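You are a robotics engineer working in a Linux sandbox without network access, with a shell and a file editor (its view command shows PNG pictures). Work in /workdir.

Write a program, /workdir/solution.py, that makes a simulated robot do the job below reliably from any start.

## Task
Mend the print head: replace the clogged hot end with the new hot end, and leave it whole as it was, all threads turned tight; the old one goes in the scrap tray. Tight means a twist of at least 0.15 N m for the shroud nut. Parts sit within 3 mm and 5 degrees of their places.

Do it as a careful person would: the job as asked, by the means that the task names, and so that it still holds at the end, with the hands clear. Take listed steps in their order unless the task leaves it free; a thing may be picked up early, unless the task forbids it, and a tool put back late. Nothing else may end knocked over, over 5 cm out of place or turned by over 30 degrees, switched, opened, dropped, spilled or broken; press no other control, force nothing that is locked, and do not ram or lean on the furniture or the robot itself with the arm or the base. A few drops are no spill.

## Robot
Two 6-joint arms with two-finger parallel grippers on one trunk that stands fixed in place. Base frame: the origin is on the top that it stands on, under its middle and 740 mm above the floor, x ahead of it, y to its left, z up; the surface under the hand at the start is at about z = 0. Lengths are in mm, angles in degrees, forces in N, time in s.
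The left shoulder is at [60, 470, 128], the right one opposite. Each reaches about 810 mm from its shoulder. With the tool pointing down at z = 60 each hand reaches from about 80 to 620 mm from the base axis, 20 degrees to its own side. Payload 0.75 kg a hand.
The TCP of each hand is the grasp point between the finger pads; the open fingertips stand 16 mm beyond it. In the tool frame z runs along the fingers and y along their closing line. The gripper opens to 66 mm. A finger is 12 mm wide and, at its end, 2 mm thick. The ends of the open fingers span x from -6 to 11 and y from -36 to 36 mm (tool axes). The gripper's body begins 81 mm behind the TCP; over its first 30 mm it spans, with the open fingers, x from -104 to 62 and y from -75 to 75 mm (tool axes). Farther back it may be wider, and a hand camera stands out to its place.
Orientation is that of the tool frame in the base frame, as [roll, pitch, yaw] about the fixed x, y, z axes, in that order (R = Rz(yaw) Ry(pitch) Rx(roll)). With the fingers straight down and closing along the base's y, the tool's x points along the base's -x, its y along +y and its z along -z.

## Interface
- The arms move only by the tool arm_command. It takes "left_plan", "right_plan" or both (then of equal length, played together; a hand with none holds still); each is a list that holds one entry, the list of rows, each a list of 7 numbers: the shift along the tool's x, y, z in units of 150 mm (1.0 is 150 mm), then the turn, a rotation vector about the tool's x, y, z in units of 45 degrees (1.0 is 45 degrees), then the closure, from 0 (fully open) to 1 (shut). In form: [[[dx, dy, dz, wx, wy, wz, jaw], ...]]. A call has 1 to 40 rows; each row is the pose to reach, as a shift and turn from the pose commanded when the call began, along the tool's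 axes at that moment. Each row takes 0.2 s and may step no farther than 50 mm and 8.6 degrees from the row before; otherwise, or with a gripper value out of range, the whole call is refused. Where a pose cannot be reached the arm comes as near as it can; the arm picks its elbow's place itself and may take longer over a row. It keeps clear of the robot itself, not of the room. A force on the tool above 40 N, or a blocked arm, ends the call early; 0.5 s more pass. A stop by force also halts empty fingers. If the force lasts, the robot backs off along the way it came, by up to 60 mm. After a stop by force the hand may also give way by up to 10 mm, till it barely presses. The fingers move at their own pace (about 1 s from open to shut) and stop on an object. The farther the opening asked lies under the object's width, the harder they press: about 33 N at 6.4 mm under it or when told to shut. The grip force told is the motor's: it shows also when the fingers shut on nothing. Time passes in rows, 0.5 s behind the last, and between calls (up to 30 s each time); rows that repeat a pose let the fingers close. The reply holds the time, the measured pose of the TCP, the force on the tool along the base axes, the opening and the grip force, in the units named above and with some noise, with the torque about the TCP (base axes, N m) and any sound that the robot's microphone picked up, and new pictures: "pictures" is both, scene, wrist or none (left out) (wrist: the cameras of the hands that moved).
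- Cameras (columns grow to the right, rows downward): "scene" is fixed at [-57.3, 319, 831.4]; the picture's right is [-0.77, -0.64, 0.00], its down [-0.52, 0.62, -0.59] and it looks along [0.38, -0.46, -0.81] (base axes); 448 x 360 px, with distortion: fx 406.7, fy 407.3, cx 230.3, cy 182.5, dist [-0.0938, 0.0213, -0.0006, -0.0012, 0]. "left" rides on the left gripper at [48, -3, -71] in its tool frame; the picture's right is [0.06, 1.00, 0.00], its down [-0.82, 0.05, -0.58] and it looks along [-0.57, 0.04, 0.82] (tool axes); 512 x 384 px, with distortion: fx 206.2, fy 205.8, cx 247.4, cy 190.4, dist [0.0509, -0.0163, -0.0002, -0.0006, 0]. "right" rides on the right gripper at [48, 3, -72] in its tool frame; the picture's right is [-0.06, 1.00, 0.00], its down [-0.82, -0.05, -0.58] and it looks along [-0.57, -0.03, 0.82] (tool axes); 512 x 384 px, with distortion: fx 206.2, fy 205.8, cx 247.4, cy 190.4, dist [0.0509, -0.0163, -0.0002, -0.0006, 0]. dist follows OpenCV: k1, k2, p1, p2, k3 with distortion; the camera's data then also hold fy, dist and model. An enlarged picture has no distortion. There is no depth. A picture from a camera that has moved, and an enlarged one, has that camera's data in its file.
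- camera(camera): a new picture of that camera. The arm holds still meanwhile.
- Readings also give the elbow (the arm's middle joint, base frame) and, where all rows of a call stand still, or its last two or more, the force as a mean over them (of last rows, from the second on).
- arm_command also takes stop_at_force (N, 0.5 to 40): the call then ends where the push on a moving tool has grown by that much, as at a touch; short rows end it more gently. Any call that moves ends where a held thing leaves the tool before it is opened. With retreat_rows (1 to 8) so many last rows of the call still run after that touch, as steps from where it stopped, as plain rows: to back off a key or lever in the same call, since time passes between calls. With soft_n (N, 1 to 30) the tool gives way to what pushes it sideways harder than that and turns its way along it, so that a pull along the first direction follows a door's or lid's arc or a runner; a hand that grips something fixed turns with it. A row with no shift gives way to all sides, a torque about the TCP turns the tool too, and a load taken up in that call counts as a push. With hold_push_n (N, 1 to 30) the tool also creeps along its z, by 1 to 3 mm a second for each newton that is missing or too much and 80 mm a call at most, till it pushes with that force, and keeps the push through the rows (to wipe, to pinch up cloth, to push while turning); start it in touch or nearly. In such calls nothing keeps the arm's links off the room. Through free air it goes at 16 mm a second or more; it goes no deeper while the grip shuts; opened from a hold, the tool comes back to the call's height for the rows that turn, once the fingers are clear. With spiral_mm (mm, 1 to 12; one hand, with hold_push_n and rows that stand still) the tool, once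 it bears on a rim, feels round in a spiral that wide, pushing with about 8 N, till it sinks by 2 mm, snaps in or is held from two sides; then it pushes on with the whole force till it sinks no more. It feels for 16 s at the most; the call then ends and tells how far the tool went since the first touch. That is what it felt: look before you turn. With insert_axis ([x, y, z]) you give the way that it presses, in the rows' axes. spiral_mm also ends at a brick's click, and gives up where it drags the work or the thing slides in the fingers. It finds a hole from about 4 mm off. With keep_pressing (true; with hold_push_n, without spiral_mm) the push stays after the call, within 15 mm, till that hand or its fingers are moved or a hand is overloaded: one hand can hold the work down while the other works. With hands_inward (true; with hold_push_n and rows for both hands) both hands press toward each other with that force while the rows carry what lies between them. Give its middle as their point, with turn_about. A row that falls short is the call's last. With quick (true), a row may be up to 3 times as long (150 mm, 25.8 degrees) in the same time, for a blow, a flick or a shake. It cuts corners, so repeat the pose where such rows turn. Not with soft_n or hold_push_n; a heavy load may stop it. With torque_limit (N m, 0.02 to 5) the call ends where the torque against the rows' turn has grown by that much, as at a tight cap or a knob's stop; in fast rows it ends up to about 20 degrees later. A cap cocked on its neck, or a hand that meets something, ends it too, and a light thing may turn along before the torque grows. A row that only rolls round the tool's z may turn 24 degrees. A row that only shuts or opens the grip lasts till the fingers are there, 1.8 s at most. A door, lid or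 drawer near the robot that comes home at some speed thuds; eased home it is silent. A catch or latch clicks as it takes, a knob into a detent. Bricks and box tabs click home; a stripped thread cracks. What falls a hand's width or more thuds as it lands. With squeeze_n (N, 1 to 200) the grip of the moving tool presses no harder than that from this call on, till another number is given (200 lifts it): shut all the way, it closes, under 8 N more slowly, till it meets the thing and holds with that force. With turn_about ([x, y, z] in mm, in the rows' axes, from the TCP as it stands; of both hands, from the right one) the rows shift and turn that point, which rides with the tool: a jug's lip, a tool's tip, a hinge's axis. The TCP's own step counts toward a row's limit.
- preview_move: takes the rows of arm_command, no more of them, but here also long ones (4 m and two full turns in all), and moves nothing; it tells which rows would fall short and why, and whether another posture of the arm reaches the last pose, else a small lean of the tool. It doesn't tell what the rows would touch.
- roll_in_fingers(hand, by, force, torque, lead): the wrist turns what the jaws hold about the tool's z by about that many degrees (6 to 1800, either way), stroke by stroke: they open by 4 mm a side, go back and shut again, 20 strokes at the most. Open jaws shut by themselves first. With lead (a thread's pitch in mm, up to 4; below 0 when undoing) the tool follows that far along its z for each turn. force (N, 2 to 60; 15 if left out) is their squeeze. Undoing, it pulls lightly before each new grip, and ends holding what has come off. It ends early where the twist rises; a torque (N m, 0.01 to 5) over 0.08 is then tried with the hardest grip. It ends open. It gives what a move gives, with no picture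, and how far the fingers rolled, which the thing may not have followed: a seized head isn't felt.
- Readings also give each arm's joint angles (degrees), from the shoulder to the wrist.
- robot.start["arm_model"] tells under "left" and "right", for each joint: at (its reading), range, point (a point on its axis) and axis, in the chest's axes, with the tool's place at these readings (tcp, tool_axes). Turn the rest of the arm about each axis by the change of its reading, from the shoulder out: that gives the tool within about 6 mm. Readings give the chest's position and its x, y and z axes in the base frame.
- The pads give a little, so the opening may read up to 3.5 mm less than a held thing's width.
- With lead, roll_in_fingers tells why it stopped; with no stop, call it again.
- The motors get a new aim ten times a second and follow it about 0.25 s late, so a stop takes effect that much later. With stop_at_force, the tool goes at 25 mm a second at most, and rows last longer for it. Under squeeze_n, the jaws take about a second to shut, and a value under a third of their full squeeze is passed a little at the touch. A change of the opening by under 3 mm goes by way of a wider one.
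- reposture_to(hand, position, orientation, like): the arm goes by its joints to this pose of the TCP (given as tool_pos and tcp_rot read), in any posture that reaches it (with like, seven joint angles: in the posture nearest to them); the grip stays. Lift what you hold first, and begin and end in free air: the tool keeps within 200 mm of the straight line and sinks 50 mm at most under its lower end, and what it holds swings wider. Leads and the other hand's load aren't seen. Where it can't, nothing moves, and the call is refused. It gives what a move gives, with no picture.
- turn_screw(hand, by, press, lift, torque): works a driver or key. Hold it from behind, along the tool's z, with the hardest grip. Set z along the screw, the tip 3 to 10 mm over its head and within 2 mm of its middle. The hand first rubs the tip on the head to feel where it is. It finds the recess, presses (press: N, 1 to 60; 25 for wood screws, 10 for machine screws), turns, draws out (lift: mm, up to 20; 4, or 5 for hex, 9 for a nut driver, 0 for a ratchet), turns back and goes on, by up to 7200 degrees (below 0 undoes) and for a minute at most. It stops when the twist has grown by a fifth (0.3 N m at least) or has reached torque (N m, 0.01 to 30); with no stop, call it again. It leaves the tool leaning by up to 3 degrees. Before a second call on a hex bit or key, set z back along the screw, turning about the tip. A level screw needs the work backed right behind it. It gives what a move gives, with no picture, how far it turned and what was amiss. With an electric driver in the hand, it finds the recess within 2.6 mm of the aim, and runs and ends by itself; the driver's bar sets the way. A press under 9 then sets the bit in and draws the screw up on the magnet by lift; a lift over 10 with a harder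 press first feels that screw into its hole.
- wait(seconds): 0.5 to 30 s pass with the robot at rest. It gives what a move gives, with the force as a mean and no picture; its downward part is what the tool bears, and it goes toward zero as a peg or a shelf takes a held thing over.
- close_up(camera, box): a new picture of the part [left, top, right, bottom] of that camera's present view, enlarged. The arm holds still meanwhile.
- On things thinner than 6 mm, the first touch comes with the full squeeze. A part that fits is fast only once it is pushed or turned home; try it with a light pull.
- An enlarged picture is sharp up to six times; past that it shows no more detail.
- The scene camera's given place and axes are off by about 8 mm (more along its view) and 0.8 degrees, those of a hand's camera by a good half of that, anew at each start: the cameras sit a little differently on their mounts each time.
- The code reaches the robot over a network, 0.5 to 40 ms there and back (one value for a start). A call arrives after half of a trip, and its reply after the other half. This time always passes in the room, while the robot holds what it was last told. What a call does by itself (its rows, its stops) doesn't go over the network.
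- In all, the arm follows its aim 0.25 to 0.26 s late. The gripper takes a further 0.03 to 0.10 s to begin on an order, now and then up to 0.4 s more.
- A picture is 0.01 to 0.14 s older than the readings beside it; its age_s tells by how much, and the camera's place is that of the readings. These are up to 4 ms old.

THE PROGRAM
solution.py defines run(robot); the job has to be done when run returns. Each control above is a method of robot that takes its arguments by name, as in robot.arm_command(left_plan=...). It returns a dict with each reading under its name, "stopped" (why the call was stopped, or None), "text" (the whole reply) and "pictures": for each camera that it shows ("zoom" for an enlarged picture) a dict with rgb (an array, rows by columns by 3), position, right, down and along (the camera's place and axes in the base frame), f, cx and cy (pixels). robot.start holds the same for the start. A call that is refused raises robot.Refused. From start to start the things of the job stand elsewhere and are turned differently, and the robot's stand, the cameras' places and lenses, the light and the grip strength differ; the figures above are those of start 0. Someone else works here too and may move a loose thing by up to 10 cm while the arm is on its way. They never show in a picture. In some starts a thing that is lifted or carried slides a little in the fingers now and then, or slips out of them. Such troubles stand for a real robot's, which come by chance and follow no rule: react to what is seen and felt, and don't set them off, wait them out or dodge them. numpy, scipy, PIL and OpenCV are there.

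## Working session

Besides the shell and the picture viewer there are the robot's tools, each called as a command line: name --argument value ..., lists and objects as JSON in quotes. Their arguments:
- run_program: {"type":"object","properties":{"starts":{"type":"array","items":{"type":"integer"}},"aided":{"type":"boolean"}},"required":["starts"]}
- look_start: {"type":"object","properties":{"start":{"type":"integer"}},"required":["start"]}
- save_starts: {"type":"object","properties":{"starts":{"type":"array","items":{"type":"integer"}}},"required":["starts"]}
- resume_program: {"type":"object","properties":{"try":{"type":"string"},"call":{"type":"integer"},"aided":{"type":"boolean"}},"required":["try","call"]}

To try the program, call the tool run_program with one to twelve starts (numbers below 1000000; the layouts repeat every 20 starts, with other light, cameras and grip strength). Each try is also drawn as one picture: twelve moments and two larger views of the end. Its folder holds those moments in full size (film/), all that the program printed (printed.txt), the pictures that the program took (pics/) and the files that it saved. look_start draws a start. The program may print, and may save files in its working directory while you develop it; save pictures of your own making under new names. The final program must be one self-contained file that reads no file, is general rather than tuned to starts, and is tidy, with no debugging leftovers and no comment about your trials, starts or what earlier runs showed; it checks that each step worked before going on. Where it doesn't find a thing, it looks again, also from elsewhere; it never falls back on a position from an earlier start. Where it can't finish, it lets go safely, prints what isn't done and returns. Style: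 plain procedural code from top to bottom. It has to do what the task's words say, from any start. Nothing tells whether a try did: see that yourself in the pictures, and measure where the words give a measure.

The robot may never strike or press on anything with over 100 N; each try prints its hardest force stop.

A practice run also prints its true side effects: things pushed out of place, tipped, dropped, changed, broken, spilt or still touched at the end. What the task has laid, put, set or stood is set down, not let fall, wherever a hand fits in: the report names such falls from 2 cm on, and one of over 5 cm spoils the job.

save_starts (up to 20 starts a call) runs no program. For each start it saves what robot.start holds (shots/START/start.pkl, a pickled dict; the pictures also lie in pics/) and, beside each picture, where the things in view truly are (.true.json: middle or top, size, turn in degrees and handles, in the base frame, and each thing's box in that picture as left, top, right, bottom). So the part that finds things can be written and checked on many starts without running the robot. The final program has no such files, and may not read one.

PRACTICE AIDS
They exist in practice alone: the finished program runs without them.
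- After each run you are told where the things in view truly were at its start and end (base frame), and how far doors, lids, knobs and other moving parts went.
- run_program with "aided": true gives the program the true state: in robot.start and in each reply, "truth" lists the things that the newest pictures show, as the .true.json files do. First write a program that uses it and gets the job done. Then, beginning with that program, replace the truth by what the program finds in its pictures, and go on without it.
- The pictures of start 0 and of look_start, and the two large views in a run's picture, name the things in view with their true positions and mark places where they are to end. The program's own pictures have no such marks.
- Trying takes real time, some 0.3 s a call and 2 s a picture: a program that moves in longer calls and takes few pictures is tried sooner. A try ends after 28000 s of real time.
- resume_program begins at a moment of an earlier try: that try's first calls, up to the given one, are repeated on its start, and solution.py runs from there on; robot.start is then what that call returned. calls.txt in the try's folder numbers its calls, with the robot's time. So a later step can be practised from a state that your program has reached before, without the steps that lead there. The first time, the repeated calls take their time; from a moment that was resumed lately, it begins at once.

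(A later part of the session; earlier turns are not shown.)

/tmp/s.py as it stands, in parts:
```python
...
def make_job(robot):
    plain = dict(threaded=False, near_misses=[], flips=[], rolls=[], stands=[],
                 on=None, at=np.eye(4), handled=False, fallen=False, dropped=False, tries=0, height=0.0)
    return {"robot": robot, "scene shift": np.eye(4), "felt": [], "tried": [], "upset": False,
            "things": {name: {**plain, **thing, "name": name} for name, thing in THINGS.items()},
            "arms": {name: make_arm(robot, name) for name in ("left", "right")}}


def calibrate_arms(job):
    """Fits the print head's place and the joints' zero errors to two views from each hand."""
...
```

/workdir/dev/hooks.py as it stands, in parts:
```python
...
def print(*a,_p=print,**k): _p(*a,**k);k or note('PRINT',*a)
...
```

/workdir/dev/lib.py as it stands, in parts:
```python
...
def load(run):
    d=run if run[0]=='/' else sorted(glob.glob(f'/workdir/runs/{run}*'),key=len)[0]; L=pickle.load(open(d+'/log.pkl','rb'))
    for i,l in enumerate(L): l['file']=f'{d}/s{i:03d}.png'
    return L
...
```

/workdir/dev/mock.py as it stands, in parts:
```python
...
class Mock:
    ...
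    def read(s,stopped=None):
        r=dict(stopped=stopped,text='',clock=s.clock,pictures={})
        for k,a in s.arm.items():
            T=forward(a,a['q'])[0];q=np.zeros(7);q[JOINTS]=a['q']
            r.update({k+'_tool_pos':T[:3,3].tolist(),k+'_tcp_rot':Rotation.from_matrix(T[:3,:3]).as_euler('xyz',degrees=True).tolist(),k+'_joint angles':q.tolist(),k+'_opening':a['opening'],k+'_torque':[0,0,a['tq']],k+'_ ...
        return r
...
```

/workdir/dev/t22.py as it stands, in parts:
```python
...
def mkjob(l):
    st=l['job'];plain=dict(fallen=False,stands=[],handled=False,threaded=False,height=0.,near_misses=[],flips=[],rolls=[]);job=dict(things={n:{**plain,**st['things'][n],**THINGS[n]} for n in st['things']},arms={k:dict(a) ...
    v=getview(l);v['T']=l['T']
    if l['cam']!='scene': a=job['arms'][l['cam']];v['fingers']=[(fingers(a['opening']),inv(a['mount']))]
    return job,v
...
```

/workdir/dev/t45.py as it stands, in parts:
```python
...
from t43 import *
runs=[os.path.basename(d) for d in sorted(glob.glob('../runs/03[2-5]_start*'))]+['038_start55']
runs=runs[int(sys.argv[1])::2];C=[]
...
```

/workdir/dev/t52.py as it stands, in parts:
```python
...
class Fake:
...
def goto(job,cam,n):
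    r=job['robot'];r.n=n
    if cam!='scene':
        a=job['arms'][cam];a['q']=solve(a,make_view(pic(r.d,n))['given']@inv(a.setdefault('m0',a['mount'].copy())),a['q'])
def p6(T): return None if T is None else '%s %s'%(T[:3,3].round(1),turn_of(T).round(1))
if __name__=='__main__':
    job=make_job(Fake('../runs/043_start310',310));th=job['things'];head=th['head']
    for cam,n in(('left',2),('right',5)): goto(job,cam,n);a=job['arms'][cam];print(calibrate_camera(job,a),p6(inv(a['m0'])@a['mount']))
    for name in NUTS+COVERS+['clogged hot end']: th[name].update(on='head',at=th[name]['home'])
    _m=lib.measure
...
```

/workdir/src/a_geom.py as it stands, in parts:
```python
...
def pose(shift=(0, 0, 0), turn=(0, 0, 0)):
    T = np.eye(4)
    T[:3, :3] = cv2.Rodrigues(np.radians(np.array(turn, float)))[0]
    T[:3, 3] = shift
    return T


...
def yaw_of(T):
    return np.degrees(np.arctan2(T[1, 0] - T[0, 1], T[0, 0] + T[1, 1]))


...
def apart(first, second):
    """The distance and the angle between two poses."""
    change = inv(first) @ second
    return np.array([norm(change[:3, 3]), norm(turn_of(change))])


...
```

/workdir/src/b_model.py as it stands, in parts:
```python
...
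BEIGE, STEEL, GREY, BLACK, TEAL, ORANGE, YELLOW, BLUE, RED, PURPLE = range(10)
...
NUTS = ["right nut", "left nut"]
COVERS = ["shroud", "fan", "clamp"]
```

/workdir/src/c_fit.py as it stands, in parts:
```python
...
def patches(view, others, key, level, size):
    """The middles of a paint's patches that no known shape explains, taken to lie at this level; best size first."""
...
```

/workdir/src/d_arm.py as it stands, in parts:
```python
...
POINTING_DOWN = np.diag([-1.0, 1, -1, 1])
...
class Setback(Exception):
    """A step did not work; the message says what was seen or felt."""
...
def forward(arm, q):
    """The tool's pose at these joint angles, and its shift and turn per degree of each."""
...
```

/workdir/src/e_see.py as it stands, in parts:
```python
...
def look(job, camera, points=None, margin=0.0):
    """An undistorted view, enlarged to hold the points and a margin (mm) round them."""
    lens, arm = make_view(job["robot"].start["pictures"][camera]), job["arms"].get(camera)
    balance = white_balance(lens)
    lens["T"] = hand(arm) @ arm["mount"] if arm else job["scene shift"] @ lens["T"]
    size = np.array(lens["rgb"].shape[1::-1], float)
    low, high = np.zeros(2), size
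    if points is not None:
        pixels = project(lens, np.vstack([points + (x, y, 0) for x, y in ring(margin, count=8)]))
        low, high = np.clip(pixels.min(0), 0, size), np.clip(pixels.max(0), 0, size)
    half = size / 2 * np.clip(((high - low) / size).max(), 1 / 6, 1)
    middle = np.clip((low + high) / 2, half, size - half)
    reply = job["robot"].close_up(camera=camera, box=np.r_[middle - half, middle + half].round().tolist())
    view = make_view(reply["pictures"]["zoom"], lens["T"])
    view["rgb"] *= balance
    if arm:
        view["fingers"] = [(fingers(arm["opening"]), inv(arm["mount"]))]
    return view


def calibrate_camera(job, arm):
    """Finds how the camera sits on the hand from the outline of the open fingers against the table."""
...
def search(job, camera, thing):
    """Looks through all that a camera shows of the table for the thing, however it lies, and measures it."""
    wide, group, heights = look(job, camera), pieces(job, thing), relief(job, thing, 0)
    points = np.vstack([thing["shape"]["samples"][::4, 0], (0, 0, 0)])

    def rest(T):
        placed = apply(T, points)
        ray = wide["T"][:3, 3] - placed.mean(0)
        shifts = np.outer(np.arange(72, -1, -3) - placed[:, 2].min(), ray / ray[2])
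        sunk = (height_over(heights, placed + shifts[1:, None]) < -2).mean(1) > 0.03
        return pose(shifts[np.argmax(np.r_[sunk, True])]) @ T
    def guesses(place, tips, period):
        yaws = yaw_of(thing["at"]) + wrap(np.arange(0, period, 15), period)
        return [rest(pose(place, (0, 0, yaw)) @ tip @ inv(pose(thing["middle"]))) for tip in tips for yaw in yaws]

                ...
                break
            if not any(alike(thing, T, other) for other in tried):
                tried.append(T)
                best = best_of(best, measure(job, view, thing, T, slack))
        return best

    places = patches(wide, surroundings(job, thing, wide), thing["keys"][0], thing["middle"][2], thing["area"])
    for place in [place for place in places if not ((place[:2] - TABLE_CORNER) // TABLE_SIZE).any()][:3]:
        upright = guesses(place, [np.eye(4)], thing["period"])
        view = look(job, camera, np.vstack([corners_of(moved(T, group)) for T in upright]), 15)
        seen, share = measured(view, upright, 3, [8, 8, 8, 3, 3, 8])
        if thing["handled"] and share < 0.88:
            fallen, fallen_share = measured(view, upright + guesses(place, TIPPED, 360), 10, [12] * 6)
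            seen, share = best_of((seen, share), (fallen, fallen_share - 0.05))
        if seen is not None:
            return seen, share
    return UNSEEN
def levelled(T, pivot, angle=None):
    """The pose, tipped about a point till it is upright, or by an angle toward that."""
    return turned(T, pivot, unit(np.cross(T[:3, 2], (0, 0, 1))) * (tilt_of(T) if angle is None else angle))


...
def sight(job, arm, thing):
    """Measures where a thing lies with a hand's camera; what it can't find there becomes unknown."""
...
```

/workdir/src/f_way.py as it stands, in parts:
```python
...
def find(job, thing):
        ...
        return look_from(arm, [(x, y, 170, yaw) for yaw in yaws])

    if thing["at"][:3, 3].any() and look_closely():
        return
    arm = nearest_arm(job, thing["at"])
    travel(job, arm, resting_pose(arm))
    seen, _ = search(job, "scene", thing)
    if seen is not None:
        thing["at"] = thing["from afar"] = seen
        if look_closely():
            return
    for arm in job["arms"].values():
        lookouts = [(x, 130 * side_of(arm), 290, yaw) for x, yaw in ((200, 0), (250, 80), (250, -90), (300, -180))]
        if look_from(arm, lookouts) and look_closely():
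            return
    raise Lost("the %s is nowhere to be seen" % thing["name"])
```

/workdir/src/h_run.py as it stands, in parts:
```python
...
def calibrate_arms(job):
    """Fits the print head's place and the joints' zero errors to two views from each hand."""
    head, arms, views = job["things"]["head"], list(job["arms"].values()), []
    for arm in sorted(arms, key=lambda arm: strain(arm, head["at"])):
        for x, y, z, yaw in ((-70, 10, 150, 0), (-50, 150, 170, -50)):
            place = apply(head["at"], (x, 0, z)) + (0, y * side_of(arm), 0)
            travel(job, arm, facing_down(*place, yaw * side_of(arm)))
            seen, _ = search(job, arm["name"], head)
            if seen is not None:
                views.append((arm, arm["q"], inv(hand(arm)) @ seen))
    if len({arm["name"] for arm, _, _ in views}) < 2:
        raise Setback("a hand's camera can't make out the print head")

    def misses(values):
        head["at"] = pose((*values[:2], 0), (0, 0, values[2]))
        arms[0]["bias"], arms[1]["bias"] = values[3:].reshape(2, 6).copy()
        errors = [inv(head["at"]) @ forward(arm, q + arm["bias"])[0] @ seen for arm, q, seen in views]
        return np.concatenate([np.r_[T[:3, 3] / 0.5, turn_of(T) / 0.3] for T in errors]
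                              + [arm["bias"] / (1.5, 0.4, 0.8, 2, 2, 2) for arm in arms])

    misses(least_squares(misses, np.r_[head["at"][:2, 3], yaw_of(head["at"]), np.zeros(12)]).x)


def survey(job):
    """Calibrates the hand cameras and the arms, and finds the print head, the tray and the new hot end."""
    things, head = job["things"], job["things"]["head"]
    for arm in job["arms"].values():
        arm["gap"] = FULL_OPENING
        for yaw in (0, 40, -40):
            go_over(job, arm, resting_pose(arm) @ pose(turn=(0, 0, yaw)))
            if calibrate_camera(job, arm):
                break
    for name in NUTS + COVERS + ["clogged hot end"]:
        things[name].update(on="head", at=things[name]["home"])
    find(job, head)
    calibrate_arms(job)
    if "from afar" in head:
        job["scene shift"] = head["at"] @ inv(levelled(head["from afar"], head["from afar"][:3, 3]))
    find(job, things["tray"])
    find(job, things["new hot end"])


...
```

```bash
cd /workdir/dev; cat > t53.py <<'P'
from t52 import *
d='../runs/043_start310'
job=make_job(Fake(d,310));th=job['things'];head=th['head']
for cam,n in(('left',2),('right',5)): goto(job,cam,n);calibrate_camera(job,job['arms'][cam])
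for name in NUTS+COVERS+['clogged hot end']: th[name].update(on='head',at=th[name]['home'])
goto(job,'scene',7);head['at']=head['from afar']=search(job,'scene',head)[0]
goto(job,'left',11);sight(job,job['arms']['left'],head);print(p6(head['at']))
seq=[17,21,26,31]
def travel(job,arm,T): goto(job,arm['name'],seq.pop(0));print(arm['name'],arm['q'])
lib.travel=travel
_ls=lib.least_squares
def ls(*a,**k): r=_ls(*a,**k);print(r.x,r.cost,r.nfev,r.status,'\n',r.fun);return r
lib.least_squares=ls
calibrate_arms(job);print(p6(head['at']))
job["scene shift"]=head["at"]@inv(levelled(head["from afar"],head["from afar"][:3,3]));print(p6(job['scene shift']))
goto(job,'scene',36);w=look(job,'scene');print(patches(w,[],PURPLE,12,18000))
for n in(40,43,47,50): goto(job,'left',n);a=job['arms']['left'];print(n,p6(forward(a,a['q'])[0]@POINTING_DOWN),a['q'])
P
python t53.py; sed -n 24,38p ../runs/043_start310/calls.txt | tr '\n' ';'
```

```text
[310.5  64.9  -1.2] [ 0.  -0.  -2.2]
left [65.4  15.54 84.45 -0.22 79.83 65.27]
left [ 51.93  -5.56 107.35  -0.07  77.83   2.01]
right [ 71.62  48.07  28.44  -0.47 103.01  71.23]
right [62.88 15.57 80.95 -0.08 83.65 13.01]
[309.34  56.64  -0.58  -0.12   0.17  -0.42   1.07  -0.54   1.58   0.5   -0.12   0.16  -2.97   0.13   0.57] 3.8854928157014545 6 2 
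 [ 0.12  1.01  0.13 -0.46 -0.59 -0.07 -0.13 -0.94 -0.17  0.05 -0.25 -0.08 -0.06  0.14 -0.47 -0.69  0.3   0.1   0.07 -0.2   0.52  0.16 -0.22  0.05 -0.08  0.41 -0.52  0.54 -0.27  0.79  0.33 -0.29  0.2  -1.48  0.07  0.28]
[309.3  56.6   0. ] [ 0.   0.  -0.6]
[-1.2  1.1 -7. ] [ 0.  0. -1.]
24 58.9 s close_up;25 59.3 s close_up;26 72.3 s arm_command;27 77.1 s arm_command;28 78.7 s arm_command;29 78.8 s close_up;30 82.5 s arm_command;31 82.7 s close_up;32 87.4 s arm_command;33 87.6 s close_up;34 94.1 s arm_command;35 95.6 s arm_command;36 95.9 s close_up;37 100.8 s arm_command;38 101.0 s close_up;Traceback (most recent call last):
  File "/workdir/dev/t53.py", line 16, in <module>
    goto(job,'scene',36);w=look(job,'scene');print(patches(w,[],PURPLE,12,18000))
                           ~~~~^^^^^^^^^^^^^
  File "/workdir/src/e_see.py", line 80, in look
    reply = job["robot"].close_up(camera=camera, box=np.r_[middle - half, middle + half].round().tolist())
  File "/workdir/dev/t52.py", line 8, in close_up
    def close_up(s,**k): s.n+=1;return dict(pictures=dict(zoom=pic(s.d,s.n-1)))
                                                               ~~~^^^^^^^^^^^
  File "/workdir/dev/t52.py", line 5, in pic
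    j=json.load(open(f'{d}/pics/{n:03d}_zoom.json'));j['rgb']=cv2.imread(f'{d}/pics/{n:03d}_zoom.png')[:,:,::-1];return j
                ~~~~^^^^^^^^^^^^^^^^^^^^^^^^^^^^^^^
FileNotFoundError: [Errno 2] No such file or directory: '../runs/043_start310/pics/036_zoom.json'
```

```bash
cd /workdir/dev; ls ../runs/043_start310/pics/*.png | xargs -n1 basename | sed 's/_zoom.png//' | tr '\n' ' '; echo; head -42 ../runs/043_start310/calls.txt | awk '{printf "%s:%s%s ",$1,substr($4,1,1),$2}'; echo; sed -i "s/goto(job,'scene',36)/goto(job,'scene',38)/" t53.py; python t53.py 2>&1 | tail -6
```

```text
000_left.png 000_right.png 000_scene.png 002 005 007 008 011 012 014 017 018 021 022 026 027 031 032 038 040 043 047 050 055 057 059 062 063 065 068 069 071 074 075 077 079 082 086 088 092 094 097 099 101 104 107 110 115 117 121 123 125 128 130 134 136 139 142 144 147 149 151 155 157 162 164 167 170 172 174 176 180 182 185 187 190 192 194 196 200 202 206 207 210 213 215 
1:a3.6 2:c3.8 3:a7.9 4:c8.1 5:a10.3 6:c10.4 7:c10.8 8:a23.6 9:c23.9 10:c24.2 11:a27.4 12:c27.6 13:a30.4 14:c30.6 15:c31.0 16:a36.5 17:c36.7 18:c37.1 19:a44.8 20:a49.4 21:c49.6 22:c50.0 23:a58.8 24:c58.9 25:c59.3 26:a72.3 27:a77.1 28:a78.7 29:c78.8 30:a82.5 31:c82.7 32:a87.4 33:c87.6 34:a94.1 35:a95.6 36:c95.9 37:a100.8 38:c101.0 39:a107.7 40:a109.6 41:a113.2 42:c113.3 
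[-1.2  1.1 -7. ] [ 0.  0. -1.]
[array([ 316.29, -278.78,   12.  ])]
40 [417.7 400.8 288.5] [ 1.3 -1.3 57.9] [ 11.92   2.13  75.84  -1.76 101.91  69.39]
43 [420.7 401.2 287.9] [  0.3  -2.6 138.1] [ 11.9    2.69  75.27  -2.02 101.94 149.49]
47 [419.9 401.3 289.4] [  1.9  -0.  -31.6] [ 11.86   2.58  75.12  -1.93 102.18 -20.24]
50 [422.4 399.5 287.7] [   1.7    1.8 -122. ] [  12.15    3.06   74.86   -2.09  101.95 -110.35]
```

```bash
cd /workdir/dev; cat > t54.py <<'P'
from t52 import *
d='../runs/043_start310'
job=make_job(Fake(d,310));th=job['things'];head=th['head']
for cam,n in(('left',2),('right',5)): goto(job,cam,n);calibrate_camera(job,job['arms'][cam])
for name in NUTS+COVERS+['clogged hot end']: th[name].update(on='head',at=th[name]['home'])
rng=np.random.default_rng(0);head['on']='table'
for cam,n in(('left',17),('left',21),('right',26),('right',31)):
    out=[]
    for k in range(12 if n==31 else 4):
        head['at']=pose((310.5,64.9,-1.2),(0,0,-2.2+rng.normal()*0.1));job['arms'][cam]['opening']=66+rng.normal()*0.1
        goto(job,cam,n);s,sh=search(job,cam,head);out.append('-' if s is None else '%.0f/%.2f'%(yaw_of(s),sh))
    print(cam,n,*out)
P
time python t54.py
```

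```text
left 17 -2/0.91 -2/0.91 -2/0.91 -2/0.91
left 21 -3/0.94 -3/0.94 -3/0.94 -3/0.94
right 26 0/0.90 0/0.90 0/0.90 0/0.90
right 31 -1/0.92 -1/0.92 -1/0.92 -1/0.92 -1/0.92 -1/0.92 -1/0.92 -176/0.65 -1/0.92 -1/0.92 -1/0.92 -1/0.92
real	1m55.400s
user	2m10.184s
sys	0m3.719s
```

```bash
cd /workdir; python - <<'P'
def sub(f,a,b):
    s=open(f).read(); assert s.count(a)==1,(f,a,s.count(a)); open(f,'w').write(s.replace(a,b))
if 'disagree' not in open('src/h_run.py').read():
    sub('src/e_see.py','''    """Looks through all that a camera shows of the table for the thing, however it lies, and measures it."""
''','''    """Looks through all that a camera shows of the table for the thing and measures it.

    While its place is unknown it may lie any way; otherwise it is taken to be turned about as before.
    """
''')
    sub('src/e_see.py','upright = guesses(place, [np.eye(4)], thing["period"])','upright = guesses(place, [np.eye(4)], 45 if thing["on"] else thing["period"])')
    sub('src/h_run.py','''    misses(least_squares(misses, np.r_[head["at"][:2, 3], yaw_of(head["at"]), np.zeros(12)]).x)
''','''    as_read = np.r_[head["at"][:2, 3], yaw_of(head["at"]), np.zeros(12)]
    if np.abs(misses(least_squares(misses, as_read).x)).max() > 12:
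        misses(as_read)
        raise Setback("the views of the print head disagree")
''')
    sub('src/h_run.py','''    def misses(values):
''','''    def misses(values):
        """Adopts these values; returns what they leave unexplained, in multiples of the usual errors."""
''')
    sub('src/h_run.py','''    if "from afar" in head:
''','''    if "from afar" in head and apart(head["at"], head["from afar"])[1] < 12:
''')
P
cd dev; export OMP_NUM_THREADS=1 OPENBLAS_NUM_THREADS=1; sed -i 's/range(12 if n==31 else 4)/range(12 if n==31 else 1)/' t54.py; cat > t55.py <<'P'
# replay calibrate_arms on logged runs with the new search
import lib
from t43 import *
class Fake:
    def close_up(s,**k):
        l=s.L[s.n];s.n+=1;return dict(pictures=dict(zoom={**l['pic'],'rgb':cv2.imread(l['file'])[:,:,::-1]}))
_ls=lib.least_squares;out={}
def ls(*a,**k): r=_ls(*a,**k);out['r']=r;return r
lib.least_squares=ls;R=[]
for d in sorted(glob.glob('../runs/03[2-5]_start*')+glob.glob('../runs/040_*'))[int(sys.argv[1])::2]:
    L=load(d[8:]);last=[i for i,l in enumerate(L[:40]) if not l['job']['arms']['left']['bias'].any() and not l['job']['arms']['right']['bias'].any()][-1]
    seq=[i for i in range(last+1) if L[i]['tag']=='search' and L[i]['job']['things']['head']['on']=='table' and L[i]['box'][2]-L[i]['box'][0]>=511]
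    job,_=mkjob(L[seq[0]]);r=job['robot']=Fake();r.L=L
    r.start=dict(pictures={c:{**json.load(open(f'{d}/pics/000_{c}.json')),'rgb':cv2.imread(f'{d}/pics/000_{c}.png')[:,:,::-1]} for c in('left','right','scene')})
    for k,t in job['things'].items(): t['name']=k
    def travel(job,arm,T): r.n=seq.pop(0);arm['q']=L[r.n]['job']['arms'][arm['name']]['q']
    lib.travel=travel
    try: calibrate_arms(job)
    except Exception as e: print(d,repr(e));continue
    R.append(((len(out['r'].fun)-12)//6,np.abs(out['r'].fun).max(),*apart(job['things']['head']['at'],L[last+1]['job']['things']['head']['at'])))
R=np.array(R);print(len(R),'views',R[:,0].astype(int),'max resid',np.sort(R[:,1])[-4:],'head change',R[:,2:].max(0))
P
time (python t55.py 0 > o0.txt 2>&1 & python t55.py 1 > o1.txt 2>&1; wait); cat o0.txt o1.txt; python t54.py
```

```text
../runs/033_start118 Setback('the views of the print head disagree')
20 views [4 3 4 4 3 4 4 4 4 4 4 4 4 4 4 4 3 4 4 4] max resid [2.36 2.49 2.51 3.12] head change [2.81 0.37]
20 views [4 4 4 4 4 4 4 4 4 4 4 4 4 4 3 4 4 4 4 4] max resid [2.38 2.47 2.83 2.83] head change [5.73 0.86]
left 17 -2/0.91
left 21 -2/0.95
right 26 0/0.90
right 31 -1/0.92 -1/0.92 -1/0.92 -1/0.92 -1/0.92 -1/0.92 -1/0.92 -1/0.92 -1/0.92 -1/0.92 -1/0.92 -1/0.92
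real	1m40.140s
user	2m47.995s
sys	0m18.918s
```

```bash
cd /workdir/dev; export OMP_NUM_THREADS=1 OPENBLAS_NUM_THREADS=1; python - <<'P'
s=open('t55.py').read()
s=s.replace("lib.least_squares=ls;R=[]","""lib.least_squares=ls;R=[]
_s=lib.search;_m=lib.measure;M=[]
def m(job,view,thing,guess,slack): r=_m(job,view,thing,guess,slack);M.append('%s y%.0f->%.2f'%(guess[:3,3].round(),yaw_of(guess),r[1]));return r
def se(job,cam,t):
    r=job['robot'];n=r.n;M.clear();s,sh=_s(job,cam,t)
    k=n+1;old=[]
    while r.L[k]['call']==r.L[k-1]['call']+1: old+=[(k,x['guess'],x['seen']) for x in r.L[k].get('meas',[]) if x['seen'] is not None];k+=1
    if s is None or not old or min(apart(s,o[2])[0] for o in old)>1.5 or sh<0.78: print(r.L[0]['file'][14:-9],n,cam,None if s is None else (s[:3,3].round(),yaw_of(s).round()),M,'| logged',[(o[0],o[1][:3,3].round(),yaw_of(o[1]).round(),o[2][:3,3].round(),yaw_of(o[2]).round()) for o in old])
    return s,sh
lib.search=se;lib.measure=m""")
open('t55.py','w').write(s)
P
(python t55.py 0 > o0.txt 2>&1 & python t55.py 1 > o1.txt 2>&1; wait); cat o0.txt o1.txt | sed 's/np.float64//g;s/array//g'
```

```text
032_start102 13 right None [] | logged [(15, ([306.,  62.,   0.]), (4.0), ([307.,  59.,   1.]), (3.0))]
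032_start108 10 left None [] | logged [(12, ([309.,  32.,   0.]), (-14.0), ([311.,  44.,   9.]), (1.0))]
033_start118 9 left (([251., 115.,  13.]), (-43.0)) ['[262. 120.   0.] y-15->0.86'] | logged [(10, ([278.,  -1.,   0.]), (0.0), ([281.,   4.,   4.]), (5.0))]
../runs/033_start118 Setback('the views of the print head disagree')
035_start57 11 right None [] | logged [(13, ([360.,  58.,   0.]), (-0.0), ([364.,  56.,  -1.]), (-2.0))]
20 views [4 3 4 4 3 4 4 4 4 4 4 4 4 4 4 4 3 4 4 4] max resid [2.36 2.49 2.51 3.12] head change [2.81 0.37]
034_start38 19 left None [] | logged [(21, ([273.,  -4.,   0.]), (-10.0), ([279.,   3.,   2.]), (5.0))]
20 views [4 4 4 4 4 4 4 4 4 4 4 4 4 4 3 4 4 4 4 4] max resid [2.38 2.47 2.83 2.83] head change [5.73 0.86]
```

```bash
cd /workdir; cat src/[a-y]_*.py > solution.py; python -c "import solution"; awk 'length>120' solution.py; cp solution.py old/solution_044.py; rm -rf old/src_044; cp -r src old/src_044; md5sum solution.py
```

```text
1d037e43d380fbdb83d34f4ce76db941  solution.py
```

run_program --starts '[310,313,314,315,316,317,318,319,320,321,322]' --aided false

```text
start 310: the program ran to its end; ended at 957 s after 512 calls; force stops 0; side effects: none; picture: runs/045_start310/film.png
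truly, at the start (base frame, mm): new hot end middle [419.0, 156.0, 11.0], turned -5.0 degrees; neck clamp middle [307.0, 60.0, 43.0], turned -90.0 degrees; cooling fan middle [279.0, 60.0, 46.0], turned -90.0 degrees; fan shroud middle [282.0, 60.0, 46.0], turned -90.0 degrees; shroud nut middle [307.0, 89.0, 62.0], turned -90.0 degrees; shroud nut middle [307.0, 31.0, 62.0], turned -90.0 degrees; clogged hot end middle [275.0, 60.0, 29.0], turned -90.0 degrees; scrap top [317.0, -275.0, 4.0], turned -127.0 degrees; leaflet middle [584.0, 1.0, 133.0], turned -91.0 degrees; scrap tray middle [317.0, -275.0, 12.0], turned -127.0 degrees
truly, at the end (base frame, mm): new hot end middle [275.0, 60.0, 29.0], turned -90.0 degrees; neck clamp middle [307.0, 60.0, 43.0], turned -90.0 degrees; cooling fan middle [279.0, 60.0, 46.0], turned -90.0 degrees; fan shroud middle [283.0, 60.0, 46.0], turned -90.0 degrees; shroud nut middle [307.0, 89.0, 62.0], turned -43.0 degrees; shroud nut middle [307.0, 31.0, 62.0], turned 132.0 degrees; clogged hot end middle [315.0, -270.0, 15.0], turned -127.0 degrees; scrap top [318.0, -274.0, 4.0], turned -127.0 degrees; scrap tray middle [318.0, -274.0, 12.0], turned -127.0 degrees
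The print head is mended.

start 313: the program ran to its end; ended at 968 s after 529 calls; force stops 0; side effects: none; picture: runs/045_start313/film.png
truly, at the start (base frame, mm): new hot end middle [332.0, -68.0, 11.0], turned -119.0 degrees; neck clamp middle [257.0, 60.0, 43.0], turned -90.0 degrees; cooling fan middle [229.0, 60.0, 46.0], turned -90.0 degrees; fan shroud middle [232.0, 60.0, 46.0], turned -90.0 degrees; shroud nut middle [257.0, 89.0, 62.0], turned -90.0 degrees; shroud nut middle [257.0, 31.0, 62.0], turned -90.0 degrees; clogged hot end middle [225.0, 60.0, 29.0], turned -90.0 degrees; scrap top [307.0, -206.0, 4.0], turned -79.0 degrees; scrap tray middle [307.0, -206.0, 12.0], turned -79.0 degrees; leaflet middle [512.0, 46.0, 133.0], turned -91.0 degrees
truly, at the end (base frame, mm): new hot end middle [225.0, 60.0, 29.0], turned -90.0 degrees; neck clamp middle [257.0, 60.0, 43.0], turned -90.0 degrees; cooling fan middle [229.0, 60.0, 46.0], turned -90.0 degrees; fan shroud middle [233.0, 60.0, 46.0], turned -90.0 degrees; shroud nut middle [257.0, 89.0, 62.0], turned 9.0 degrees; shroud nut middle [257.0, 31.0, 62.0], turned -175.0 degrees; clogged hot end middle [303.0, -205.0, 15.0], turned -79.0 degrees; scrap top [308.0, -206.0, 4.0], turned -79.0 degrees; scrap tray middle [308.0, -206.0, 12.0], turned -79.0 degrees
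The print head is mended.

start 314: the program ran to its end; ended at 990 s after 531 calls; force stops 0; side effects: none; picture: runs/045_start314/film.png
truly, at the start (base frame, mm): new hot end middle [318.0, -69.0, 11.0], turned 37.0 degrees; neck clamp middle [307.0, 60.0, 43.0], turned -90.0 degrees; cooling fan middle [279.0, 60.0, 46.0], turned -90.0 degrees; fan shroud middle [282.0, 60.0, 46.0], turned -90.0 degrees; shroud nut middle [307.0, 89.0, 62.0], turned -90.0 degrees; shroud nut middle [307.0, 31.0, 62.0], turned -90.0 degrees; clogged hot end middle [275.0, 60.0, 29.0], turned -90.0 degrees; scrap top [182.0, -85.0, 4.0], turned -173.0 degrees; scrap tray middle [182.0, -85.0, 12.0], turned -173.0 degrees; leaflet middle [566.0, 61.0, 133.0], turned -93.0 degrees
truly, at the end (base frame, mm): new hot end middle [275.0, 60.0, 29.0], turned -90.0 degrees; neck clamp middle [307.0, 60.0, 43.0], turned -90.0 degrees; cooling fan middle [279.0, 60.0, 46.0], turned -90.0 degrees; fan shroud middle [283.0, 59.0, 46.0], turned -90.0 degrees; shroud nut middle [307.0, 89.0, 62.0], turned -68.0 degrees; shroud nut middle [307.0, 31.0, 62.0], turned 114.0 degrees; clogged hot end middle [181.0, -82.0, 15.0], turned -173.0 degrees; scrap top [182.0, -84.0, 4.0], turned -173.0 degrees; scrap tray middle [182.0, -84.0, 12.0], turned -173.0 degrees
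The print head is mended.

start 315: the program ran to its end; ended at 918 s after 510 calls; force stops 0; side effects: none; picture: runs/045_start315/film.png
truly, at the start (base frame, mm): new hot end middle [351.0, 27.0, 11.0], turned 25.0 degrees; neck clamp middle [257.0, 60.0, 43.0], turned -90.0 degrees; cooling fan middle [229.0, 60.0, 46.0], turned -90.0 degrees; fan shroud middle [232.0, 60.0, 46.0], turned -90.0 degrees; shroud nut middle [257.0, 89.0, 62.0], turned -90.0 degrees; shroud nut middle [257.0, 31.0, 62.0], turned -90.0 degrees; clogged hot end middle [225.0, 60.0, 29.0], turned -90.0 degrees; scrap top [189.0, -295.0, 4.0], turned -79.0 degrees; leaflet middle [529.0, 84.0, 133.0], turned -89.0 degrees; scrap tray middle [189.0, -295.0, 12.0], turned -79.0 degrees
truly, at the end (base frame, mm): new hot end middle [225.0, 60.0, 29.0], turned -90.0 degrees; neck clamp middle [257.0, 60.0, 43.0], turned -90.0 degrees; cooling fan middle [229.0, 60.0, 46.0], turned -90.0 degrees; fan shroud middle [233.0, 60.0, 46.0], turned -90.0 degrees; shroud nut middle [257.0, 89.0, 62.0], turned 87.0 degrees; shroud nut middle [257.0, 31.0, 62.0], turned 115.0 degrees; clogged hot end middle [186.0, -295.0, 15.0], turned -79.0 degrees; scrap top [189.0, -295.0, 4.0], turned -79.0 degrees; scrap tray middle [189.0, -295.0, 12.0], turned -79.0 degrees; leaflet middle [529.0, 84.0, 133.0], turned -89.0 degrees
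Setback: the left nut lies elsewhere now.
The print head is mended.

start 316: the program ran to its end; ended at 1050 s after 577 calls; force stops 0; side effects: none; picture: runs/045_start316/film.png
truly, at the start (base frame, mm): new hot end middle [304.0, -132.0, 11.0], turned -121.0 degrees; neck clamp middle [357.0, 60.0, 43.0], turned -90.0 degrees; cooling fan middle [329.0, 60.0, 46.0], turned -90.0 degrees; fan shroud middle [332.0, 60.0, 46.0], turned -90.0 degrees; shroud nut middle [357.0, 89.0, 62.0], turned -90.0 degrees; shroud nut middle [357.0, 31.0, 62.0], turned -90.0 degrees; clogged hot end middle [325.0, 60.0, 29.0], turned -90.0 degrees; scrap top [301.0, -278.0, 4.0], turned -56.0 degrees; scrap tray middle [301.0, -278.0, 12.0], turned -56.0 degrees; leaflet middle [609.0, -33.0, 133.0], turned -89.0 degrees
truly, at the end (base frame, mm): new hot end middle [325.0, 60.0, 29.0], turned -90.0 degrees; neck clamp middle [357.0, 60.0, 43.0], turned -90.0 degrees; cooling fan middle [329.0, 60.0, 46.0], turned -90.0 degrees; fan shroud middle [332.0, 60.0, 46.0], turned -90.0 degrees; shroud nut middle [357.0, 89.0, 62.0], turned -144.0 degrees; shroud nut middle [357.0, 31.0, 62.0], turned 42.0 degrees; clogged hot end middle [305.0, -274.0, 15.0], turned 124.0 degrees; scrap top [301.0, -278.0, 4.0], turned -56.0 degrees; scrap tray middle [301.0, -278.0, 12.0], turned -56.0 degrees
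Setback: the left nut lies elsewhere now.
The print head is mended.

start 317: the program ran to its end; ended at 998 s after 554 calls; force stops 0; side effects: none; picture: runs/045_start317/film.png
truly, at the start (base frame, mm): new hot end middle [433.0, 62.0, 11.0], turned 157.0 degrees; neck clamp middle [357.0, 60.0, 43.0], turned -90.0 degrees; cooling fan middle [329.0, 60.0, 46.0], turned -90.0 degrees; fan shroud middle [332.0, 60.0, 46.0], turned -90.0 degrees; shroud nut middle [357.0, 89.0, 62.0], turned -90.0 degrees; shroud nut middle [357.0, 31.0, 62.0], turned -90.0 degrees; clogged hot end middle [325.0, 60.0, 29.0], turned -90.0 degrees; scrap top [155.0, -101.0, 4.0], turned -142.0 degrees; scrap tray middle [155.0, -101.0, 12.0], turned -142.0 degrees; leaflet middle [577.0, 139.0, 133.0], turned -89.0 degrees
truly, at the end (base frame, mm): new hot end middle [325.0, 60.0, 29.0], turned -90.0 degrees; neck clamp middle [357.0, 60.0, 43.0], turned -90.0 degrees; cooling fan middle [329.0, 60.0, 46.0], turned -90.0 degrees; fan shroud middle [333.0, 60.0, 46.0], turned -90.0 degrees; shroud nut middle [357.0, 89.0, 62.0], turned -36.0 degrees; shroud nut middle [357.0, 31.0, 62.0], turned 121.0 degrees; clogged hot end middle [152.0, -98.0, 15.0], turned -142.0 degrees; scrap top [155.0, -100.0, 4.0], turned -142.0 degrees; scrap tray middle [155.0, -100.0, 12.0], turned -142.0 degrees; leaflet middle [577.0, 139.0, 133.0], turned -89.0 degrees
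The print head is mended.

start 318: the program ran to its end; ended at 963 s after 516 calls; force stops 0; side effects: none; picture: runs/045_start318/film.png
truly, at the start (base frame, mm): new hot end middle [48.0, -104.0, 11.0], turned 173.0 degrees; neck clamp middle [257.0, 10.0, 43.0], turned -90.0 degrees; cooling fan middle [229.0, 10.0, 46.0], turned -90.0 degrees; fan shroud middle [232.0, 10.0, 46.0], turned -90.0 degrees; shroud nut middle [257.0, 39.0, 62.0], turned -90.0 degrees; shroud nut middle [257.0, -19.0, 62.0], turned -90.0 degrees; clogged hot end middle [225.0, 10.0, 29.0], turned -90.0 degrees; scrap top [310.0, -160.0, 4.0], turned -33.0 degrees; leaflet middle [547.0, 0.0, 133.0], turned -90.0 degrees; scrap tray middle [310.0, -160.0, 12.0], turned -33.0 degrees
truly, at the end (base frame, mm): new hot end middle [225.0, 10.0, 29.0], turned -90.0 degrees; neck clamp middle [257.0, 10.0, 43.0], turned -90.0 degrees; cooling fan middle [229.0, 10.0, 46.0], turned -90.0 degrees; fan shroud middle [233.0, 10.0, 46.0], turned -90.0 degrees; shroud nut middle [257.0, 39.0, 62.0], turned 163.0 degrees; shroud nut middle [257.0, -19.0, 62.0], turned 103.0 degrees; clogged hot end middle [312.0, -156.0, 15.0], turned 147.0 degrees; scrap top [310.0, -160.0, 4.0], turned -33.0 degrees; scrap tray middle [310.0, -160.0, 12.0], turned -33.0 degrees
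The print head is mended.

start 319: the program ran to its end; ended at 1013 s after 544 calls; force stops 0; side effects: none; picture: runs/045_start319/film.png
truly, at the start (base frame, mm): new hot end middle [125.0, -89.0, 11.0], turned -45.0 degrees; neck clamp middle [307.0, 60.0, 43.0], turned -90.0 degrees; cooling fan middle [279.0, 60.0, 46.0], turned -90.0 degrees; fan shroud middle [282.0, 60.0, 46.0], turned -90.0 degrees; shroud nut middle [307.0, 89.0, 62.0], turned -90.0 degrees; shroud nut middle [307.0, 31.0, 62.0], turned -90.0 degrees; clogged hot end middle [275.0, 60.0, 29.0], turned -90.0 degrees; scrap top [329.0, -262.0, 4.0], turned -85.0 degrees; scrap tray middle [329.0, -262.0, 12.0], turned -85.0 degrees; leaflet middle [524.0, 185.0, 133.0], turned -92.0 degrees
truly, at the end (base frame, mm): new hot end middle [275.0, 60.0, 29.0], turned -90.0 degrees; neck clamp middle [307.0, 60.0, 43.0], turned -90.0 degrees; cooling fan middle [279.0, 60.0, 46.0], turned -90.0 degrees; fan shroud middle [283.0, 60.0, 46.0], turned -90.0 degrees; shroud nut middle [307.0, 89.0, 62.0], turned -41.0 degrees; shroud nut middle [307.0, 31.0, 62.0], turned 164.0 degrees; clogged hot end middle [332.0, -261.0, 15.0], turned 95.0 degrees; scrap top [329.0, -261.0, 4.0], turned -85.0 degrees; scrap tray middle [329.0, -261.0, 12.0], turned -85.0 degrees; leaflet middle [524.0, 185.0, 133.0], turned -92.0 degrees
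Setback: the clogged hot end lies elsewhere now.
The print head is mended.

start 320: the program ran to its end; ended at 1009 s after 536 calls; force stops 0; side effects: none; picture: runs/045_start320/film.png
truly, at the start (base frame, mm): new hot end middle [399.0, -24.0, 11.0], turned 178.0 degrees; neck clamp middle [307.0, 60.0, 43.0], turned -90.0 degrees; cooling fan middle [279.0, 60.0, 46.0], turned -90.0 degrees; fan shroud middle [282.0, 60.0, 46.0], turned -90.0 degrees; shroud nut middle [307.0, 89.0, 62.0], turned -90.0 degrees; shroud nut middle [307.0, 31.0, 62.0], turned -90.0 degrees; clogged hot end middle [275.0, 60.0, 29.0], turned -90.0 degrees; scrap top [252.0, -220.0, 4.0], turned -117.0 degrees; scrap tray middle [252.0, -220.0, 12.0], turned -117.0 degrees; leaflet middle [566.0, 5.0, 133.0], turned -94.0 degrees
truly, at the end (base frame, mm): new hot end middle [275.0, 60.0, 29.0], turned -90.0 degrees; neck clamp middle [307.0, 60.0, 43.0], turned -90.0 degrees; cooling fan middle [279.0, 60.0, 46.0], turned -90.0 degrees; fan shroud middle [283.0, 60.0, 46.0], turned -90.0 degrees; shroud nut middle [307.0, 89.0, 62.0], turned -64.0 degrees; shroud nut middle [307.0, 31.0, 62.0], turned 179.0 degrees; clogged hot end middle [248.0, -216.0, 15.0], turned -117.0 degrees; scrap top [253.0, -220.0, 4.0], turned -117.0 degrees; scrap tray middle [253.0, -220.0, 12.0], turned -117.0 degrees
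The print head is mended.

start 321: the program ran to its end; ended at 1008 s after 540 calls; force stops 0; side effects: none; picture: runs/045_start321/film.png
truly, at the start (base frame, mm): new hot end middle [262.0, -40.0, 11.0], turned -129.0 degrees; neck clamp middle [307.0, 60.0, 43.0], turned -90.0 degrees; cooling fan middle [279.0, 60.0, 46.0], turned -90.0 degrees; fan shroud middle [282.0, 60.0, 46.0], turned -90.0 degrees; shroud nut middle [307.0, 89.0, 62.0], turned -90.0 degrees; shroud nut middle [307.0, 31.0, 62.0], turned -90.0 degrees; clogged hot end middle [275.0, 60.0, 29.0], turned -90.0 degrees; scrap top [183.0, -189.0, 4.0], turned 40.0 degrees; scrap tray middle [183.0, -189.0, 12.0], turned 40.0 degrees; leaflet middle [532.0, 133.0, 133.0], turned -84.0 degrees
truly, at the end (base frame, mm): new hot end middle [275.0, 60.0, 29.0], turned -90.0 degrees; neck clamp middle [307.0, 60.0, 43.0], turned -90.0 degrees; cooling fan middle [279.0, 60.0, 46.0], turned -90.0 degrees; fan shroud middle [283.0, 59.0, 46.0], turned -90.0 degrees; shroud nut middle [307.0, 89.0, 62.0], turned -46.0 degrees; shroud nut middle [307.0, 31.0, 62.0], turned 159.0 degrees; clogged hot end middle [180.0, -186.0, 15.0], turned -140.0 degrees; scrap top [183.0, -188.0, 4.0], turned 40.0 degrees; scrap tray middle [183.0, -188.0, 12.0], turned 40.0 degrees; leaflet middle [532.0, 133.0, 133.0], turned -84.0 degrees
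Setback: the clogged hot end lies elsewhere now.
The print head is mended.

start 322: the program ran to its end; ended at 1046 s after 565 calls; force stops 0; side effects: none; picture: runs/045_start322/film.png
truly, at the start (base frame, mm): new hot end middle [384.0, -121.0, 11.0], turned 152.0 degrees; neck clamp middle [307.0, 60.0, 43.0], turned -90.0 degrees; cooling fan middle [279.0, 60.0, 46.0], turned -90.0 degrees; fan shroud middle [282.0, 60.0, 46.0], turned -90.0 degrees; shroud nut middle [307.0, 89.0, 62.0], turned -90.0 degrees; shroud nut middle [307.0, 31.0, 62.0], turned -90.0 degrees; clogged hot end middle [275.0, 60.0, 29.0], turned -90.0 degrees; scrap top [205.0, -148.0, 4.0], turned -115.0 degrees; scrap tray middle [205.0, -148.0, 12.0], turned -115.0 degrees; leaflet middle [537.0, 81.0, 133.0], turned -91.0 degrees
truly, at the end (base frame, mm): new hot end middle [275.0, 60.0, 29.0], turned -90.0 degrees; neck clamp middle [307.0, 60.0, 43.0], turned -90.0 degrees; cooling fan middle [279.0, 60.0, 46.0], turned -90.0 degrees; fan shroud middle [283.0, 59.0, 46.0], turned -90.0 degrees; shroud nut middle [307.0, 89.0, 62.0], turned 88.0 degrees; shroud nut middle [307.0, 31.0, 62.0], turned 158.0 degrees; clogged hot end middle [202.0, -145.0, 15.0], turned -115.0 degrees; scrap top [205.0, -148.0, 4.0], turned -115.0 degrees; scrap tray middle [205.0, -148.0, 12.0], turned -115.0 degrees; leaflet middle [537.0, 81.0, 133.0], turned -91.0 degrees
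Setback: the fan has slipped.
Setback: stopped in row 7 (left hand): the held thing left the tool; the commanded pose is now the measured one.
The print head is mended.
```

```bash
cd /workdir && md5sum solution.py old/solution_044.py && ls && ls -d */ | head -30 && wc -l solution.py
```

```text
1d037e43d380fbdb83d34f4ce76db941  solution.py
1d037e43d380fbdb83d34f4ce76db941  old/solution_044.py
build.sh
dev
old
pics
runs
shots
solution.py
src
start0
dev/
old/
pics/
runs/
shots/
src/
start0/
1545 solution.py
```

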